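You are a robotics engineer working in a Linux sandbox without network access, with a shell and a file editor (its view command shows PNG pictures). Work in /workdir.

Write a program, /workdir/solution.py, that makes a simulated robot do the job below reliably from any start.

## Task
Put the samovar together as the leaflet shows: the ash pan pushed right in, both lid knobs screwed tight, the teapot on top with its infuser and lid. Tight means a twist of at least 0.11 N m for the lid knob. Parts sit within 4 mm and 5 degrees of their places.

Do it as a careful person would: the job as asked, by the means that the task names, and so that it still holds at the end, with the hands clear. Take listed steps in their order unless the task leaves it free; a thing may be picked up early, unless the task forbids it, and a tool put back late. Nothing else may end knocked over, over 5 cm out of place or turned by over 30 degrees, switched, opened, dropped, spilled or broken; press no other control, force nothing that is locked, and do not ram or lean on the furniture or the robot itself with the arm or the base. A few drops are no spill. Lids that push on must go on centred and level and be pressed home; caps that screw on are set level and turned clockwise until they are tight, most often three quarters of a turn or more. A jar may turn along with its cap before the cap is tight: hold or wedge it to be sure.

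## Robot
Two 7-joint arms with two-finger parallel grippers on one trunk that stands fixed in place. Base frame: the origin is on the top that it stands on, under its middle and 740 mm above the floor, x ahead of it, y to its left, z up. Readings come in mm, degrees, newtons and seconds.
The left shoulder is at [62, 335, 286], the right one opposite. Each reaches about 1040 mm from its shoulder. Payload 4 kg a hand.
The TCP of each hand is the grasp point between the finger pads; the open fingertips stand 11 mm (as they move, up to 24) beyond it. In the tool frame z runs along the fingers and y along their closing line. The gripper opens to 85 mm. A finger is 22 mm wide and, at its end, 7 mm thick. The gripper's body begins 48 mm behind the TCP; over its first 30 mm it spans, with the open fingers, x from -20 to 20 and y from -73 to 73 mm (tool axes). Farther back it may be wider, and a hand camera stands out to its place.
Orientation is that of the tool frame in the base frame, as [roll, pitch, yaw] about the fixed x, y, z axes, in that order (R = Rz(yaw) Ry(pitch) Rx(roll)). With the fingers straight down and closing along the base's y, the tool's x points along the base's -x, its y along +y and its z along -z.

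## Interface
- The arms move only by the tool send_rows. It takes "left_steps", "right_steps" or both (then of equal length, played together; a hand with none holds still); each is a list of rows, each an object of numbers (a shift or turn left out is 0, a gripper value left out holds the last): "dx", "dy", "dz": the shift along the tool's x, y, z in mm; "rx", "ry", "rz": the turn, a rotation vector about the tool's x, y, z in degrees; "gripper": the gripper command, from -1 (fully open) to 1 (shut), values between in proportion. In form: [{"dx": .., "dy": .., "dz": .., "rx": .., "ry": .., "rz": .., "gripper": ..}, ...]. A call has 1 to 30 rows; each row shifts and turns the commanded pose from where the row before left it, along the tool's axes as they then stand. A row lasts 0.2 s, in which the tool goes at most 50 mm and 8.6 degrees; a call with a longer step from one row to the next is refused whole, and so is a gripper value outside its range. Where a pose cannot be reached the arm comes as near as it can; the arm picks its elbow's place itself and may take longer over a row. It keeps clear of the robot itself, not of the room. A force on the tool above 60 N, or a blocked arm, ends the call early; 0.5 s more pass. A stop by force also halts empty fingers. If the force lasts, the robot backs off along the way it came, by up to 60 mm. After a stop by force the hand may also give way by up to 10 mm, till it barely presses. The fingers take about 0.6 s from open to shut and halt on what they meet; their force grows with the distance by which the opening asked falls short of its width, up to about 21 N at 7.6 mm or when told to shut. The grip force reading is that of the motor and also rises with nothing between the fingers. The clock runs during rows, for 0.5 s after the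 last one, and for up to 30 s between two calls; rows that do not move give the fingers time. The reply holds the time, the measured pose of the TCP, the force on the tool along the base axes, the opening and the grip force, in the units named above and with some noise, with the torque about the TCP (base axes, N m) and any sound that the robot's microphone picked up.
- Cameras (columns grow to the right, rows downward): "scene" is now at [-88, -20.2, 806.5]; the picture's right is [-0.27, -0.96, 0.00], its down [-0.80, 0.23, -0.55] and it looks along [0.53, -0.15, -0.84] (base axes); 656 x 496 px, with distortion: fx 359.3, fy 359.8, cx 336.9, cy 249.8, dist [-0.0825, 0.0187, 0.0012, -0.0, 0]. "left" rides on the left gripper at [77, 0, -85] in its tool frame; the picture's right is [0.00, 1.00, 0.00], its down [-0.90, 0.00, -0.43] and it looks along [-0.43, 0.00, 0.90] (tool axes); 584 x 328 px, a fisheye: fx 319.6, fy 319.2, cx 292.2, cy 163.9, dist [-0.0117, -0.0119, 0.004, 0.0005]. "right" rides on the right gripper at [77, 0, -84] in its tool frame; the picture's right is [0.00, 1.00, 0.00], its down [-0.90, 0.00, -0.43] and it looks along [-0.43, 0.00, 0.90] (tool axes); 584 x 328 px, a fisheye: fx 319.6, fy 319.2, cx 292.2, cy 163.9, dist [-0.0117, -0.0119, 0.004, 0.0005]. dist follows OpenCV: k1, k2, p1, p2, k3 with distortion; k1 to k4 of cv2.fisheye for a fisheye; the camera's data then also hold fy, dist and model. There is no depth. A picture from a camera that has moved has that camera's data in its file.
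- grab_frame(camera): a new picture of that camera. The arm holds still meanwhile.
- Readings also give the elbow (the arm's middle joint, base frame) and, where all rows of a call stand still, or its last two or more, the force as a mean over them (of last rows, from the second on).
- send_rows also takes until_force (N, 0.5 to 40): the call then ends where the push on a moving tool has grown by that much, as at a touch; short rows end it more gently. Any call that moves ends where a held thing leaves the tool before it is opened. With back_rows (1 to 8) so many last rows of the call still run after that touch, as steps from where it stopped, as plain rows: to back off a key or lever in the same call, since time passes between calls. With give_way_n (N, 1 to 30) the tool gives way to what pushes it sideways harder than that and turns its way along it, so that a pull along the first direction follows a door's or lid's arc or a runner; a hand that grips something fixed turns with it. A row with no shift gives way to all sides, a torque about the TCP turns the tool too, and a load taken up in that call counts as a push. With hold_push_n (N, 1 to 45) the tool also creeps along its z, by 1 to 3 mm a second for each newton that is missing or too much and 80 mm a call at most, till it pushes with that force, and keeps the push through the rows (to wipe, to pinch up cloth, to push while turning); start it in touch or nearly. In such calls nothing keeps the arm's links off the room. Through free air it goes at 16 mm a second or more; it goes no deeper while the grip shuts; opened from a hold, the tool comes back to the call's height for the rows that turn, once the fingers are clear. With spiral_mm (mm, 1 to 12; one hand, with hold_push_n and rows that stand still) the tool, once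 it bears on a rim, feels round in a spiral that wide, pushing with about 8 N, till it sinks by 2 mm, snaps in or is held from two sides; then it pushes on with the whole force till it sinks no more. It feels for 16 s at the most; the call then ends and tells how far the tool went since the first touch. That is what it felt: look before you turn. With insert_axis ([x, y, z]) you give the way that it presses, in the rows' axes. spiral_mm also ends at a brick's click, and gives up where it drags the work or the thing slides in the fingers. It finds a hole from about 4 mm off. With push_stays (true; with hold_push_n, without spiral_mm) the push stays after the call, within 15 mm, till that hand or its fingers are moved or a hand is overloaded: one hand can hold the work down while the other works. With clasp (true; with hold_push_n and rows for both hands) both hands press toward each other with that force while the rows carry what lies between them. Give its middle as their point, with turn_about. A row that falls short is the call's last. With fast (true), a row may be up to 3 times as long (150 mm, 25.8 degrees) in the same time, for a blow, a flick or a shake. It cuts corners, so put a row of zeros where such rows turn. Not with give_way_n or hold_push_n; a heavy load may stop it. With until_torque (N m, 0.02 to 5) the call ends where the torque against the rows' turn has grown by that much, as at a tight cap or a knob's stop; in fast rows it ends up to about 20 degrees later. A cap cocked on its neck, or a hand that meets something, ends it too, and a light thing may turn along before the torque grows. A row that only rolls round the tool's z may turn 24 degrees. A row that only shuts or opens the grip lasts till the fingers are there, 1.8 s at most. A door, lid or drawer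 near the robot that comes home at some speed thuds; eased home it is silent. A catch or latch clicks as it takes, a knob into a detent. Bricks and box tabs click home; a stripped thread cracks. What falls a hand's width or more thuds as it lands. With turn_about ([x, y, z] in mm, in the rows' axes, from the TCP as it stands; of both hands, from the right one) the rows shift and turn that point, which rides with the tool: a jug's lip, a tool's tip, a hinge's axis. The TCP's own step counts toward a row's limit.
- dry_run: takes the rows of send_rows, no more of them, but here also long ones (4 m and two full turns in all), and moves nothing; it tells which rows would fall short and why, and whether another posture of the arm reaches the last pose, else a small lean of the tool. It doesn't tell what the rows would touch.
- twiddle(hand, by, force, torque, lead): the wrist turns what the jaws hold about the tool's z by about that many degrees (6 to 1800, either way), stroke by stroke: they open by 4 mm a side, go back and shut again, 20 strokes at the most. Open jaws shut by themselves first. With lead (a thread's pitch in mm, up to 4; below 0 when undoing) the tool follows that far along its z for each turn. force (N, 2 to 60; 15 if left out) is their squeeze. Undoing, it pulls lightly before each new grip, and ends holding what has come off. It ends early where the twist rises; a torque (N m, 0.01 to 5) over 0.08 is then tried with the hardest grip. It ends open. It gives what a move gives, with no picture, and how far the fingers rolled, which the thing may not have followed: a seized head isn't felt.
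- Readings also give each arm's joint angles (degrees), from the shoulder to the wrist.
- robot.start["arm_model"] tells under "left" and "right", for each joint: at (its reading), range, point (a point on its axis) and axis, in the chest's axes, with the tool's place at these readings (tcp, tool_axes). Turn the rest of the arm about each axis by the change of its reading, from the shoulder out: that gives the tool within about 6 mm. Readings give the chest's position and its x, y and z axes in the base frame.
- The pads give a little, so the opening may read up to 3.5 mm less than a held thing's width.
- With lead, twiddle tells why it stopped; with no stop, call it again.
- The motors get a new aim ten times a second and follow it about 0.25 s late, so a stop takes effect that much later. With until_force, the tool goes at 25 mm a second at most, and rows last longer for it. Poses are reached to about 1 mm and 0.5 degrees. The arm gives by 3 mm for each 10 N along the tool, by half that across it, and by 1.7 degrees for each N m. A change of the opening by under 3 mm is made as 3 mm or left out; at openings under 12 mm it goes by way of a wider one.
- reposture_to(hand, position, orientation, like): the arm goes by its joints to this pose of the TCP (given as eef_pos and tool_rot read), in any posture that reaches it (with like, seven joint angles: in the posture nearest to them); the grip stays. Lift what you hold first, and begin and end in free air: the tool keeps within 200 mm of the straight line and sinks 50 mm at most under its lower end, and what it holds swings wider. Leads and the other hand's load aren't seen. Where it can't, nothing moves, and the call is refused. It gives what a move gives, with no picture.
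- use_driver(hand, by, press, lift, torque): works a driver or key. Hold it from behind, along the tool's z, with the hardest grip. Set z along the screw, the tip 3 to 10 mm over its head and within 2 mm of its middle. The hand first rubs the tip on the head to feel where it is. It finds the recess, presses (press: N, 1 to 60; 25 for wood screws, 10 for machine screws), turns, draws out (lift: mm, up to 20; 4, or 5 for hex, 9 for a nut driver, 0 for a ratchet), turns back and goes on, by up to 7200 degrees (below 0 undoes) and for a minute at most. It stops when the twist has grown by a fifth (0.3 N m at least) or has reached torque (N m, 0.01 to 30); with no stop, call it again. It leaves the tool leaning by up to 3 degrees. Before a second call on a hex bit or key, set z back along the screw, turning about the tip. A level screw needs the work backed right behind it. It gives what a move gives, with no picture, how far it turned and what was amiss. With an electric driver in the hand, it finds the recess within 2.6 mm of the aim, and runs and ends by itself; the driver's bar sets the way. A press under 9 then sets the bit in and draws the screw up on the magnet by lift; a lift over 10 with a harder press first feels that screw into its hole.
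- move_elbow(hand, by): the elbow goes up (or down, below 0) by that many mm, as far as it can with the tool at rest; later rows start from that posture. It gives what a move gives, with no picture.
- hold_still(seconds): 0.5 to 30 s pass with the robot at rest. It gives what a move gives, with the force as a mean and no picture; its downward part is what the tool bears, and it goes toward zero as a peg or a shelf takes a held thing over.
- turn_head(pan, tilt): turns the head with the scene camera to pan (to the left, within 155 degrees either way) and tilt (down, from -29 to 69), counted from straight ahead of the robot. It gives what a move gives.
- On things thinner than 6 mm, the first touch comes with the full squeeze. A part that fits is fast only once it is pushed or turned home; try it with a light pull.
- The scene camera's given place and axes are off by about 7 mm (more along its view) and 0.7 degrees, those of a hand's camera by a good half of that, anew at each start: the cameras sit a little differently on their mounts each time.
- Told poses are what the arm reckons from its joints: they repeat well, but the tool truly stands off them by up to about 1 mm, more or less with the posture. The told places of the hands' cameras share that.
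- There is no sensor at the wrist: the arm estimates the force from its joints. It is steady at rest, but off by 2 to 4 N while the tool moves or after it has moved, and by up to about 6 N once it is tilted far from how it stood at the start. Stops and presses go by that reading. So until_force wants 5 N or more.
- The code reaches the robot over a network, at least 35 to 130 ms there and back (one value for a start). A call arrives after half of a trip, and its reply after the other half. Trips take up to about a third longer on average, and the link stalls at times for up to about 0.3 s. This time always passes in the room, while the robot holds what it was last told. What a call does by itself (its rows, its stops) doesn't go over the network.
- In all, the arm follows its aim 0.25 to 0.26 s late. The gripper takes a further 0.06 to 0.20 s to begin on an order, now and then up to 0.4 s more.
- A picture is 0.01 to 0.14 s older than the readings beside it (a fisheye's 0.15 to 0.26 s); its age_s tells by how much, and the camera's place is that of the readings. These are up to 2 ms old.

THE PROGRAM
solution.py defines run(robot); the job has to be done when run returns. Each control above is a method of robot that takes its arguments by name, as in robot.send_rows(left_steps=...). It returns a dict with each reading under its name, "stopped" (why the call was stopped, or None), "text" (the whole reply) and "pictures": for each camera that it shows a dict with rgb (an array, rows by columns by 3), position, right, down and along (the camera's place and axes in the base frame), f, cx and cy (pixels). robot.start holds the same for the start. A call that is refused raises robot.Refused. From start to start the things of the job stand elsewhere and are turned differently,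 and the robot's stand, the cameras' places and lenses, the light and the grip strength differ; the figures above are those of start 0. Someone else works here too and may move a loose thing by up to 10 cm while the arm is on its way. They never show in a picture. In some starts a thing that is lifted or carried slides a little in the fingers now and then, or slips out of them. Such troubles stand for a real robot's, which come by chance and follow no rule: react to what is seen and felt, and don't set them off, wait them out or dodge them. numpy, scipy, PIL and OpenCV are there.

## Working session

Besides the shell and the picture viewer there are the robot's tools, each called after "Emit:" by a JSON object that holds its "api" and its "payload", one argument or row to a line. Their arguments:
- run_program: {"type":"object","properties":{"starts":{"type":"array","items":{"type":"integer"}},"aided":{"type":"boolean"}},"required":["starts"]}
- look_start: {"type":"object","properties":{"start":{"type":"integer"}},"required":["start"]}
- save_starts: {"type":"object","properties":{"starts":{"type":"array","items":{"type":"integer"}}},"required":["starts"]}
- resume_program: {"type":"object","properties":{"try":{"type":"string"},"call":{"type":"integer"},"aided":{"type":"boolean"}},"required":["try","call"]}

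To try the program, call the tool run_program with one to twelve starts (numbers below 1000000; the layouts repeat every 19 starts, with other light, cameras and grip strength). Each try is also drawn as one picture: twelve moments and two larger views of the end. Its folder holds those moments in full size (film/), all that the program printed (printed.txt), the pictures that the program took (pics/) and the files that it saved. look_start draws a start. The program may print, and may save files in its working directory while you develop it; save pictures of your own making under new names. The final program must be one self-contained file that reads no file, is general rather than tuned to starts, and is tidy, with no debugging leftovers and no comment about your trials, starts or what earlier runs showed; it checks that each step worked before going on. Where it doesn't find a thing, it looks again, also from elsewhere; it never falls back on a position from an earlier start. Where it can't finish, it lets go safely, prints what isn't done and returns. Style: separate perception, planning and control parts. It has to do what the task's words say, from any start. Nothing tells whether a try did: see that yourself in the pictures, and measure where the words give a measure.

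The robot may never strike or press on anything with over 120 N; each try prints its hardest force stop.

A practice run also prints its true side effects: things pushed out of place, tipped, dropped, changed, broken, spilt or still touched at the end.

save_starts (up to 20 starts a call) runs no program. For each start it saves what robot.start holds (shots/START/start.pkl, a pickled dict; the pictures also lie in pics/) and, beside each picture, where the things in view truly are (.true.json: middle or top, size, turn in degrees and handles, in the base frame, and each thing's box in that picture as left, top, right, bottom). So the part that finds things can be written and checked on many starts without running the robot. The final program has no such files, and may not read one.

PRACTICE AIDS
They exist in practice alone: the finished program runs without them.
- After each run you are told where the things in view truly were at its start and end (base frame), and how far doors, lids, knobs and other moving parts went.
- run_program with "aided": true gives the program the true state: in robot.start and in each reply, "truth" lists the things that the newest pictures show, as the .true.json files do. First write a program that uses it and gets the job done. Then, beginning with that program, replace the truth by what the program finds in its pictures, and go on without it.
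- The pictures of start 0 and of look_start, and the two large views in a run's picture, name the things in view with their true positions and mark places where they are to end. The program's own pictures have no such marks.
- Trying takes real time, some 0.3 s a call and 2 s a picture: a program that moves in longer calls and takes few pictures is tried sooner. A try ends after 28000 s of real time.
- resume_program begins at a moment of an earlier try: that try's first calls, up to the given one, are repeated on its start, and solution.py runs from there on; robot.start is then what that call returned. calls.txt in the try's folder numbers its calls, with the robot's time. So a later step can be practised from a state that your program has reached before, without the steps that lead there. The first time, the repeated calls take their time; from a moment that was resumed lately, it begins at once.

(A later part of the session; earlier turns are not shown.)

View /tmp/m.png

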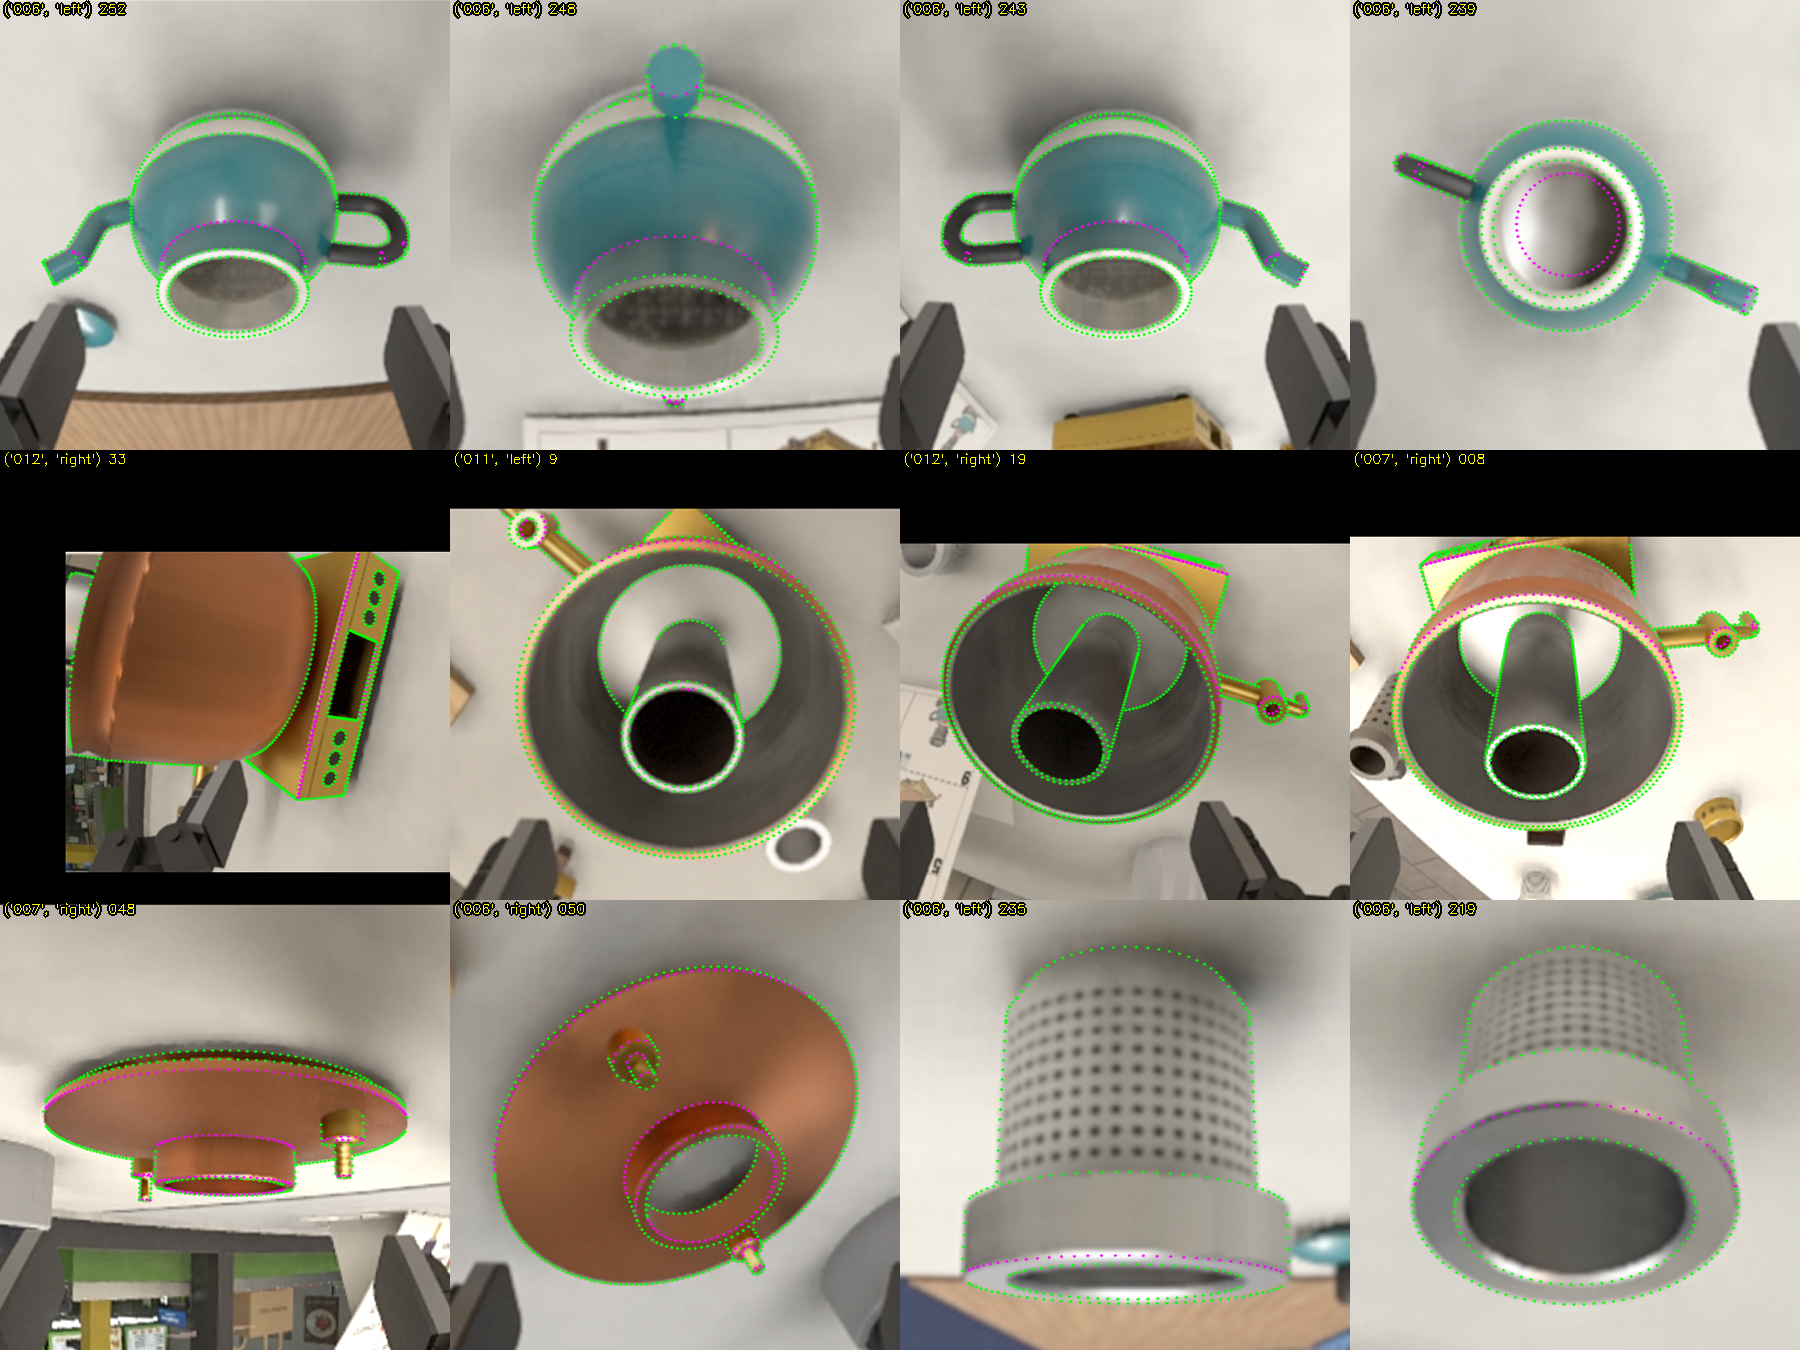

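```bash
cd /workdir && wc -l src/*.py && cat src/a_base.py src/b_shape.py
```

```text
   102 src/a_base.py
   158 src/b_shape.py
   215 src/c_parts.py
   169 src/d_body.py
   216 src/e_camera.py
   316 src/f_vision.py
   203 src/f_watch.py
   289 src/g_plan.py
    83 src/h_control.py
   386 src/i_job.py
  2137 total
"""Assembles the samovar as its leaflet shows.

Lengths are in mm, angles in degrees and poses are 4 x 4 matrices in the base frame.
The file has five parts: geometry, models, perception, planning and control; the job comes last.
"""
import copy
import itertools
from dataclasses import dataclass, field

import cv2
import numpy as np
from scipy import ndimage
from scipy.sparse.csgraph import dijkstra
from scipy.spatial.distance import cdist
from scipy.spatial.transform import Rotation

# ======================================================================================
# Geometry
# ======================================================================================

X, Y, Z = np.eye(3)
HANDS = ("left", "right")


class Trouble(Exception):
    """A step did not go as planned."""


def unit(v):
    v = np.asarray(v, float)
    return v / (np.linalg.norm(v, axis=-1, keepdims=True) + 1e-12)


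def wrap(angle, period=360.0):
    return (angle + period / 2) % period - period / 2


def rotation(axis, angle):
    return Rotation.from_rotvec(unit(axis) * angle, degrees=True).as_matrix()


def rotvec(R):
    return Rotation.from_matrix(R).as_rotvec(degrees=True)


def pose(p=(0, 0, 0), R=None):
    T = np.eye(4)
    T[:3, 3] = p
    if R is not None:
        T[:3, :3] = R
    return T


def shift(x=0.0, y=0.0, z=0.0):
    return pose((x, y, z))


def turn(axis, angle):
    return pose(R=rotation(axis, angle))


def inverse(T):
    return pose(-T[:3, :3].T @ T[:3, 3], T[:3, :3].T)


def apply(T, points):
    return np.asarray(points, float) @ T[:3, :3].T + T[:3, 3]


def moved(T, v):
    """T shifted by v in the base frame."""
    return pose(T[:3, 3] + v, T[:3, :3])


def heading(v):
    return float(np.degrees(np.arctan2(v[1], v[0])))


def angle_between(a, b):
    return float(np.degrees(np.arccos(np.clip(unit(a) @ unit(b), -1, 1))))


def gap(A, B):
    """Distance and angle between two poses."""
    return np.linalg.norm(A[:3, 3] - B[:3, 3]), np.linalg.norm(rotvec(A[:3, :3].T @ B[:3, :3]))


def between(A, B, s):
    R = A[:3, :3] @ Rotation.from_rotvec(s * rotvec(A[:3, :3].T @ B[:3, :3]), degrees=True).as_matrix()
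    return pose(A[:3, 3] + s * (B[:3, 3] - A[:3, 3]), R)


def frame(p, z, x):
    """The pose at p with that z axis and its x axis as near to x as can be."""
    z = unit(z)
    x = unit(x - z * (z @ x))
    return pose(p, np.column_stack([x, np.cross(z, x), z]))


def swing(a, b):
    """The least rotation that takes direction a to direction b."""
    return rotation(np.cross(a, b), angle_between(a, b))
from a_base import *  # DEV

# ======================================================================================
# Models
# ======================================================================================

TABLE, COPPER, BRASS, WOOD, TEAL, BLACK, BROWN, IRON, STEEL, CREAM, HOLLOW, ANY = range(12)


class Shape:
    """Turned and boxy pieces that rays can be cast at and whose edges can be listed."""

    def __init__(self):
        self.cones, self.discs, self.rings, self.boxes, self.lines = [], [], [], [], []

    def lathe(self, profile, origin=(0, 0, 0), axis=Z):
        """Adds a turned piece. Each profile point (r, h, material) gives the material up to the next one."""
        line = [*origin, *unit(axis)]
        for (r0, h0, material), (r1, h1, _) in zip(profile, profile[1:]):
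            if abs(h1 - h0) < 1e-6:
                self.discs.append([*line, h0, min(r0, r1), max(r0, r1), material])
            else:
                self.cones.append([*line, h0, h1, r0, r1, material])
        self.rings += [[*line, h, r] for r, h in dict.fromkeys(point[:2] for point in profile) if r > 0]
        return self

    def tube(self, points, radii, material):
        for a, b, r0, r1 in zip(points, points[1:], radii, radii[1:]):
            d = np.subtract(b, a)
            n = np.linalg.norm(d)
            self.lathe([(0, 0, material), (r0, 0, material), (r1, n, material), (0, n, material)], a, d)
        return self

    def box(self, low, high, material, T=np.eye(4)):
        T, half = T @ pose(np.add(low, high) / 2), np.abs(np.subtract(high, low)) / 2
        self.boxes.append([*T[:3, 3], *T[:3, :3].ravel(), *half, material])
        corners = list(itertools.product((-1, 1), repeat=3))
        self.lines += [apply(T, half * [a, b]) for a, b in itertools.combinations(corners, 2) if np.dot(a, b) == 1]
        return self

    def done(self):
        self.cones, self.discs = np.reshape(self.cones, (-1, 11)), np.reshape(self.discs, (-1, 10))
        self.rings, self.boxes = np.reshape(self.rings, (-1, 8)), np.reshape(self.boxes, (-1, 16))
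        self.lines = np.reshape(self.lines, (-1, 2, 3))
        self.hull = np.vstack([self.ring_points(8.0)[0], self.lines.reshape(-1, 3)])
        self.centre = (self.hull.min(0) + self.hull.max(0)) / 2
        self.radius = np.linalg.norm(self.hull - self.centre, axis=1).max()
        skin = np.vstack([self.hull, self.edges(self.centre + 1.0, 8.0)[0]])
        self.skin = skin[np.unique(np.round(skin / 9.0), axis=0, return_index=True)[1]]
        return self

    def lumps(self):
        """Sets of points whose convex hulls together make up the shape."""
        a = np.linspace(0, 2 * np.pi, 24, endpoint=False)[:, None]
        for cone in self.cones[self.cones[:, 7] > self.cones[:, 6]]:
            axes = frame(cone[:3], cone[3:6], np.array([0.13, 0.98, 0.17]))
            yield apply(axes, np.vstack([r * (np.cos(a) * X + np.sin(a) * Y) + h * Z for h, r in cone[6:10].reshape(2, 2).T]))
        for lines in self.lines.reshape(-1, 12, 2, 3):
            yield np.linspace(lines[:, 0], lines[:, 1], 5).reshape(-1, 3)

    def distance(self, points):
        """How far the points lie outside; hollows count as solid."""
        d = np.full(len(points), np.inf)
        cones = self.cones[self.cones[:, 7] > self.cones[:, 6]]
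        if len(cones):
            o, a, h0, h1, r0, r1 = cones[:, :3], cones[:, 3:6], *cones[:, 6:10].T
            h = points @ a.T - np.sum(o * a, 1)
            r = np.sqrt(np.abs(np.sum(points ** 2, 1)[:, None] - 2 * points @ o.T + np.sum(o * o, 1) - h ** 2))
            h, r, dh, dr = h - h0, r - r0, h1 - h0, r1 - r0
            t = np.clip((r * dr + h * dh) / (dr ** 2 + dh ** 2), 0, 1)
            side, end = np.hypot(r - t * dr, h - t * dh), np.maximum(-h, h - dh)
            d = np.where(r < dr * np.clip(h / dh, 0, 1), np.maximum(end, -side), side).min(1)
        for box in self.boxes:
            out = np.abs((points - box[:3]) @ box[3:12].reshape(3, 3)) - box[12:15]
            d = np.minimum(d, np.linalg.norm(np.maximum(out, 0), axis=1) + np.minimum(out.max(1), 0))
        return d

    def ring_points(self, spacing):
        counts = np.maximum(8, 2 * np.pi * self.rings[:, 7] / spacing).astype(int)
        ring = np.repeat(self.rings, counts, axis=0)
        a = 2 * np.pi * fractions(counts)[:, None]
        u = unit(np.cross(ring[:, 3:6], [0.13, 0.98, 0.17]))
        v = np.cross(ring[:, 3:6], u)
        centres = ring[:, :3] + ring[:, 3:6] * ring[:, 6:7]
        return centres + ring[:, 7:] * (np.cos(a) * u + np.sin(a) * v), np.cos(a) * v - np.sin(a) * u

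    def edges(self, eye, spacing):
        """Points and directions of all that may show as an edge from the eye."""
        o, a, h0, h1, r0, r1 = self.cones[:, :3], self.cones[:, 3:6], *self.cones[:, 6:10].T
        h = np.sum((eye - o) * a, 1)
        out = eye - o - a * h[:, None]
        cos = (r0 + (r1 - r0) * (h - h0) / (h1 - h0)) / (np.linalg.norm(out, axis=1) + 1e-9)
        lines, seen = [self.lines], np.abs(cos) < 1
        for side in (1, -1):
            w = unit(out) * cos[:, None] + side * np.cross(a, unit(out)) * np.sqrt(np.maximum(0, 1 - cos ** 2))[:, None]
            ends = [o + a * height[:, None] + w * r[:, None] for height, r in ((h0, r0), (h1, r1))]
            lines.append(np.stack(ends, 1)[seen])
        return [np.vstack(both) for both in zip(self.ring_points(spacing), along_lines(np.vstack(lines), spacing))]

    def cast(self, eye, rays):
        """Distance, material and normal of the first surface that each ray meets."""
        depth, material, normal = np.full(len(rays), np.inf), np.full(len(rays), ANY), np.zeros((len(rays), 3))
        ahead = self.centre - eye
        near = np.flatnonzero(ahead @ ahead - np.maximum(0, rays @ ahead) ** 2 < (self.radius + 1) ** 2)
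        with np.errstate(divide="ignore", invalid="ignore"):
            for pieces, meet in ((self.cones, self.meet_cones), (self.discs, self.meet_discs),
                                 (self.boxes, self.meet_boxes)):
                if len(pieces) and len(near):
                    t, index, n = meet(eye, rays[near])
                    first = t < depth[near]
                    at = near[first]
                    depth[at], material[at], normal[at] = t[first], pieces[index[first], -1], n[first]
        return depth, material, normal * -np.sign(np.sum(normal * rays, 1))[:, None]

    def meet_cones(self, eye, rays):
        o, a, h0, h1, r0, r1 = eye - self.cones[:, :3], self.cones[:, 3:6], *self.cones[:, 6:10].T
        slope, h, rate = (r1 - r0) / (h1 - h0), np.sum(o * a, 1), rays @ a.T
        r = r0 + slope * (h - h0)
        A, B = 1 - rate ** 2 * (1 + slope ** 2), rays @ o.T - rate * (h + r * slope)
        root = np.sqrt(B ** 2 - A * (np.sum(o * o, 1) - h ** 2 - r ** 2))
        both = np.stack([(-B - root) / A, (-B + root) / A])
        height = h + both * rate
        t, index = first_hit(np.where((both > 0) & ((height - h0) * (height - h1) <= 0), both, np.inf).min(0))
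        hit, a = o[index] + rays * t[:, None], a[index]
        return t, index, unit(unit(hit - a * np.sum(hit * a, 1)[:, None]) - a * slope[index, None])

    def meet_discs(self, eye, rays):
        o, a, h0, r0, r1 = eye - self.discs[:, :3], self.discs[:, 3:6], *self.discs[:, 6:9].T
        t = (h0 - np.sum(o * a, 1)) / (rays @ a.T)
        square = np.sum(o * o, 1) + 2 * t * (rays @ o.T) + t ** 2 - h0 ** 2
        t, index = first_hit(np.where((t > 0) & (square >= r0 ** 2) & (square <= r1 ** 2), t, np.inf))
        return t, index, a[index]

    def meet_boxes(self, eye, rays):
        R, half = self.boxes[:, 3:12].reshape(-1, 3, 3), self.boxes[:, 12:15]
        o = np.einsum("bi,bij->bj", eye - self.boxes[:, :3], R)
        d = (rays @ R.transpose(1, 0, 2).reshape(3, -1)).reshape(len(rays), -1, 3) + 1e-12
        enter, leave = (-np.sign(d) * half - o) / d, (np.sign(d) * half - o) / d
        t = enter.max(2)
        t, index = first_hit(np.where((t > 0) & (t < leave.min(2)), t, np.inf))
        return t, index, R[index, :, enter[np.arange(len(rays)), index].argmax(1)]


def fractions(counts):
    """For runs of these lengths, how far along its run each element lies."""
    return (np.arange(counts.sum()) - np.repeat(np.cumsum(counts) - counts, counts) + 0.5) / np.repeat(counts, counts)


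def along_lines(lines, spacing):
    """Evenly spaced points on lines that are given by their ends, and the lines' directions there."""
    counts = np.round(np.linalg.norm(lines[:, 1] - lines[:, 0], axis=1) / spacing).astype(int)
    line = np.repeat(lines, counts, axis=0)
    way = line[:, 1] - line[:, 0]
    return line[:, 0] + way * fractions(counts)[:, None], unit(way)


def first_hit(t):
    return t.min(1), t.argmin(1)
```

```bash
cd /workdir && cat src/c_parts.py
```

```text
from b_shape import *  # DEV


def boiler_shape():
    s = Shape()
    s.box((-70, -70, 8.4), (-23, 70, 44.7), BRASS).box((23, -70, 8.4), (70, 70, 44.7), BRASS)
    s.box((-70, -70, 8.4), (70, 70, 15), BRASS).box((-70, -70, 43), (70, 70, 44.7), BRASS)
    s.box((-23, -69.8, 15), (23, 69, 43), HOLLOW).box((-70, 69, 8.4), (70, 70, 44.7), BRASS)
    for x, y in itertools.product((-58, 58), repeat=2):
        s.tube([(x, y, 0), (x, y, 8.4)], [7, 7], BRASS)
    s.lathe([(60, 44.7, COPPER), (65.5, 55.9, COPPER), (72.3, 74.5, COPPER), (72.5, 142, COPPER), (69, 160.3, COPPER),
             (67, 160.3, IRON), (67, 70, IRON), (56.5, 56, STEEL), (22.6, 56, IRON), (22.6, 180, STEEL),
             (20.3, 180, HOLLOW), (20.3, 60, HOLLOW), (0, 60, HOLLOW)])
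    s.tube([(-65, 0, 76), (-120, 0, 76)], [6.8, 6.8], BRASS)
    s.lathe([(0, 64, BRASS), (11, 64, BRASS), (11, 89.3, BRASS), (5.5, 89.3, HOLLOW), (5.5, 83.5, HOLLOW),
             (0, 83.5, HOLLOW)], (-120, 0, 0))
    return s.tube([(-120, 0, 76), (-146.8, 0, 75.7), (-150.5, 0, 68.4), (-152, 0, 54)], [5] * 4, BRASS)


def pan_shape():
    s = Shape().box((-22, 0, 0.3), (22, 58, 2.3), BLACK).box((-19.7, 58, 1.8), (19.7, 62.8, 19.3), BLACK)
    for low, high in ((-22, 0), (-19, 58)), ((19, 0), (22, 58)), ((-22, 55), (22, 58)), ((-22, 0), (22, 3)):
        s.box((*low, 0.3), (*high, 21.7), BLACK)
    return s.box((-29, -2, 0), (29, 0, 27.6), BRASS).box((-7, -42.5, 8.8), (7, -2, 21), BROWN)


def handle_shape():
    s = Shape().lathe([(0, 0, BRASS), (4.4, 0, BRASS), (4.8, 2, BRASS), (4.8, 22.5, BRASS), (8, 22.5, BRASS),
                       (8, 25.4, BRASS), (0, 25.4, BRASS)])
    return s.box((-3.6, -14.6, 25.4), (3.6, 14.6, 46.3), BROWN)


def lid_shape():
    s = Shape().lathe([(64, 0, COPPER), (64, 5.9, COPPER), (72, 5.9, COPPER), (72, 8.8, COPPER), (27.6, 15.2, COPPER),
                       (27.6, 29.8, COPPER), (24.1, 29.8, COPPER), (24.1, 14.2, COPPER), (62, 5.9, COPPER),
                       (62, 0, COPPER), (64, 0, COPPER)])
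    for x in (-STUD, STUD):
        s.lathe([(7, 8, BRASS), (7, 19.7, BRASS), (2.7, 19.7, BRASS), (2.7, 31.3, BRASS), (0, 31.3, BRASS)], (x, 0, 0))
    return s


def teapot_shape():
    s = Shape().lathe([(0, 0, TEAL), (24.3, 0, TEAL), (24.3, 4.2, TEAL), (29.5, 4.2, TEAL), (37, 17, CREAM),
                       (39.5, 25, TEAL), (40, 37.8, TEAL), (35.8, 46.2, TEAL), (29.4, 55.2, TEAL), (25.8, 59.8, TEAL),
                       (25.8, 71.5, CREAM), (22, 71.5, ANY), (22, 10, ANY), (0, 10, ANY)])
    s.tube([(-39, 0, 25), (-58, 0, 31.5), (-64, 0, 54.2), (-73, 0, 61.5)], [5] * 4, TEAL)
    return s.tube([(27, 0, 49), (52.5, 0, 52), (61.5, 0, 47), (64.5, 0, 36.6), (59, 0, 23), (35, 0, 20.5)], [4] * 6, BLACK)


def leaflet_shape():
    """The leaflet and its strut, with a margin."""
    s = Shape().box((-222, 0, -8), (222, 309, 10), CREAM, LEAFLET_FACE)
    return s.box((-222, 0, -10), (222, 272, 8), CREAM, shift(y=96.5) @ turn(X, 102))


STUD = 55.0
LEAFLET_FACE = shift(y=-96.5) @ turn(X, 62)
BLOCK = np.array([80, 22, 15.5])
TABLE_DEPTH = 860.0
SHAPES = dict(
    boiler=boiler_shape(), pan=pan_shape(), handle=handle_shape(), lid=lid_shape(), teapot=teapot_shape(),
    leaflet=leaflet_shape(),
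    insert=Shape().lathe([(0, 0, IRON), (16.9, 0, IRON), (18.1, 2.2, IRON), (18.1, 89.6, IRON), (22.6, 89.6, IRON),
                          (22.6, 100.3, IRON), (21.9, 101.7, IRON), (15, 101.7, HOLLOW), (15, 5, HOLLOW), (0, 5, HOLLOW)]),
    knob=Shape().lathe([(0, 8, HOLLOW), (3.5, 8, HOLLOW), (3.5, 0, BRASS), (8.4, 0, BRASS), (8.4, 11.4, BLACK),
                        (10.8, 14.6, BLACK), (10.8, 28.4, BLACK), (8.1, 32.8, BLACK), (0, 32.8, BLACK)]),
    ring=Shape().lathe([(24.8, 0, BRASS), (28.8, 0, BRASS), (28.8, 31.9, BRASS), (25.1, 31.9, BRASS), (24.8, 0, BRASS)]),
    infuser=Shape().lathe([(0, 0, STEEL), (17.4, 0, STEEL), (21, 5.5, STEEL), (21, 38.7, STEEL), (25.8, 38.7, STEEL),
                           (25.8, 50.3, STEEL), (19.1, 50.3, IRON), (19.1, 4, STEEL), (0, 4, STEEL)]),
    potlid=Shape().lathe([(0, 0, TEAL), (17, 0, TEAL), (17, 6.5, TEAL), (25.9, 6.5, TEAL), (25.9, 7.8, TEAL),
                          (16.7, 12, TEAL), (7.4, 13.8, BLACK), (7.4, 27.2, BLACK), (5, 30.3, BLACK), (0, 30.3, BLACK)]),
    block=Shape().box(BLOCK * (-1, -1, 0), BLOCK, WOOD).lathe(
        [(9.8, 15.5, WOOD), (9.8, 30, WOOD), (5.6, 30, BROWN), (5.6, 17, BROWN), (0, 17, BROWN)], (-56, 0, 0)),
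    mast=Shape().tube([(0, 0, 0), (0, 0, 42)], [52, 52], ANY).box((-130, -27, 42), (92, 27, 102), ANY)
    .tube([(-15, 0, 100), (-160, 0, 720)], [30, 30], ANY),
    head=Shape().tube([(-110, 0, 700), (-110, 0, 900)], [90, 90], ANY),
    wall=Shape().box((-1500, 0, 0), (1500, 400, 1500), ANY),
)
for each in SHAPES.values():
    each.done()

# How often a part looks the same in one turn about its own axis.
ROUND = 24
REPEATS = dict(boiler=1, pan=1, handle=2, insert=ROUND, lid=2, knob=ROUND, ring=ROUND, teapot=1, infuser=ROUND,
               potlid=ROUND, block=1, leaflet=1)

# The materials that give a thing away.
SIGNS = dict(boiler=[COPPER, BRASS, HOLLOW, IRON], lid=[COPPER], block=[WOOD], teapot=[TEAL], potlid=[TEAL], ring=[BRASS],
             pan=[BLACK, BROWN], insert=[IRON, HOLLOW], infuser=[IRON], knob=[BLACK, BRASS], handle=[BROWN, BRASS])

# The turns by which a thing is easily mistaken.
FLIPS = dict(boiler=(0, 90, 180, 270), teapot=(0, 180), block=(0, 180))

# The ways that a part can rest on the table, as turns about its x and y axes; the first is upright.
RESTS = dict(
    pan=[(0, 0), (180, 0), (0, 90), (0, -90)], handle=[(0, 0), (0, 84)], insert=[(0, 0), (0, 87), (0, 180)],
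    lid=[(0, 0), (180, 0)], knob=[(0, 0), (0, 90), (0, 180)], ring=[(0, 0), (0, 90)],
    teapot=[(0, 0), (105, 0), (-105, 0), (180, 0)], infuser=[(0, 0), (0, 82), (0, 180)], potlid=[(0, 0), (0, 133)],
    boiler=[(0, 0)], block=[(0, 0)], leaflet=[(0, 0)],
)


def resting(kind, rest, x=0.0, y=0.0, yaw=0.0, floor=0.0):
    """The pose of a part that rests in that way with its middle over (x, y)."""
    R = rotation(Z, yaw) @ rotation(Y, rest[1]) @ rotation(X, rest[0])
    middle = R @ SHAPES[kind].centre
    return pose((x - middle[0], y - middle[1], floor - (SHAPES[kind].hull @ R[2]).min()), R)


def alike(kind, T):
    """All poses in which the part looks and works as it does at T."""
    return np.array([T @ turn(Z, 360 * i / REPEATS[kind]) for i in range(REPEATS[kind])])


def nearest_alike(kind, T, near):
    """Of the poses in which the part looks and works as it does at T, the one that is turned most like near."""
    if REPEATS[kind] == ROUND:
        return pose(T[:3, 3], swing(near[:3, 2], T[:3, 2]) @ near[:3, :3])
    return min(alike(kind, T), key=lambda each: gap(each, near)[1])


def finger_tip(opening):
    """How far the fingertips stand beyond the TCP."""
    return np.sqrt(57.0 ** 2 - (opening / 2 - 6.2) ** 2) - 33.0


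# The straight edges of a pad that its hand's camera sees, from the middle of its inner face's tip.
PAD_LINES = np.array([[(-11, 0, -35), (-11, 0, -7)], [(-5, 0, 0), (5, 0, 0)], [(9.5, 1, -1), (9.5, 6, -1)],
                      [(11, 1, -35), (11, 1, -6)], [(11, 7, -35), (11, 7, -6)], [(11, 1.5, -37.5), (11, 6.5, -37.5)]])


def fingers_shape(opening):
    """What a hand's camera sees of its own gripper, in the tool's frame."""
    s, y, tip = Shape(), opening / 2, finger_tip(opening)
    for side in (1, -1):
        s.box((-11, side * y, tip - 37.5), (11, side * (y + 7), tip), BLACK)
        s.box((-9, side * (y + 7), tip - 52), (9, side * (y + 14), tip - 6), BLACK)
        s.box((-19.5, side * (y - 1), tip - 56), (19.5, side * (y + 13), tip - 38), BLACK)
        coupler = shift(0, side * (y + 17), tip - 48) @ turn(X, side * (36 - opening / 3))
        s.box((-14, -11, -45), (14, 11, 6), BLACK, coupler)
        knuckle = shift(0, side * (y + 6), tip - 45) @ turn(X, -side * np.degrees(np.arcsin((y - 6.2) / 57)))
        s.box((-20, -8, -57), (20, 8, 0), BLACK, knuckle)
    return s.done()


@dataclass(eq=False)
class Grip:
    T: np.ndarray  # the tool in the part's frame
    width: float
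    lean: float  # of the tool from the part's axis
    spread: float  # the opening with which the hand comes and goes
    cost: float


def grips_at(point, width, holds, headings=(0,), leans=range(-165, 181, 15)):
    """Grips across a point. Each hold says how far from the pads' tips and middles the point lies."""
    found = []
    for yaw, lean, (rank, (depth, aside)) in itertools.product(headings, leans, enumerate(holds)):
        side = np.sign(np.sin(np.radians(2 * lean)).round(6))
        if side or not aside:
            T = pose(point, rotation(Z, yaw)) @ turn(Y, 180 + lean) @ shift(aside * side, 0, depth - finger_tip(width))
            cost = 6 * rank + abs(lean) * (0.5 if lean > 0 else 0.8)
            found += [Grip(T, width, lean, width + 14, cost), Grip(T, width, lean, width + 7, cost + 20)]
    return found


def grips_by_the_ends(length):
    """Grips for a short round part that lies too close to something to be taken by its sides."""
    T = shift(z=length / 2) @ turn(X, 90) @ turn(Y, 90)
    return [Grip(T @ shift(z=depth - finger_tip(length)), length, 90, length + 10, 110) for depth in (6, 3)]


GRIPS = dict(
    pan=grips_at((0, -28, 15), 14, [(8, 0), (5, 0)], (90, -90)),
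    handle=grips_at((0, 0, 37), 29.3, [(8, 0), (5, 0)], leans=range(-75, 76, 15)),
    insert=grips_at((0, 0, 96), 45, [(5.5, 0), (3, 0)]),
    lid=grips_at((0, 0, 23.5), 55.3, [(5.5, 0), (3, 0), (3, 4)], range(0, 180, 15), range(-60, 61, 15)),
    knob=grips_at((0, 0, 22), 21.4, [(6, 0), (6, -5), (3, -4)]) + grips_by_the_ends(32.8),
    ring=grips_at((0, 0, 19), 57.6, [(10, 0), (6, 0)]),
    teapot=grips_at((0, 0, 66.5), 51.6, [(5, 0), (3, 0)], range(0, 360, 15), range(-60, 61, 15)),
    infuser=grips_at((0, 0, 45), 51.6, [(5, 0), (3, 0)]),
    potlid=grips_at((0, 0, 22), 14.8, [(6, 0), (3.5, 0), (3, 4)]),
)


@dataclass
class Seat:
    """Where a part belongs, in the frame of the boiler, and how it goes in."""
    name: str
    on: str
    place: tuple
    depth: float
    way: tuple = (0, 0, -1)
    slack: float = 2.5  # how far short of its place it may bear


SEATS = [
    Seat("pan", "boiler", (0, -70, 15.5), 63, (0, 1, 0)),
    Seat("handle", "boiler", (-120, 0, 66.8), 22.5),
    Seat("insert", "boiler", (0, 0, 90.2), 90),
    Seat("lid", "boiler", (0, 0, 154.3), 22),
    Seat("knob 1", "lid", (-STUD, 0, 174.0), 12, slack=10.5),
    Seat("knob 2", "lid", (STUD, 0, 174.0), 12, slack=10.5),
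    Seat("ring", "lid", (0, 0, 184.1), 7),
    Seat("teapot", "ring", (0, 0, 210.3), 5.7),
    Seat("infuser", "teapot", (0, 0, 242.9), 39),
    Seat("potlid", "infuser", (0, 0, 287.9), 5.5),
]


PLACES = {"boiler": np.eye(4), **{seat.name: pose(seat.place) for seat in SEATS}}


def kind_of(name):
    return name.split()[0]
```

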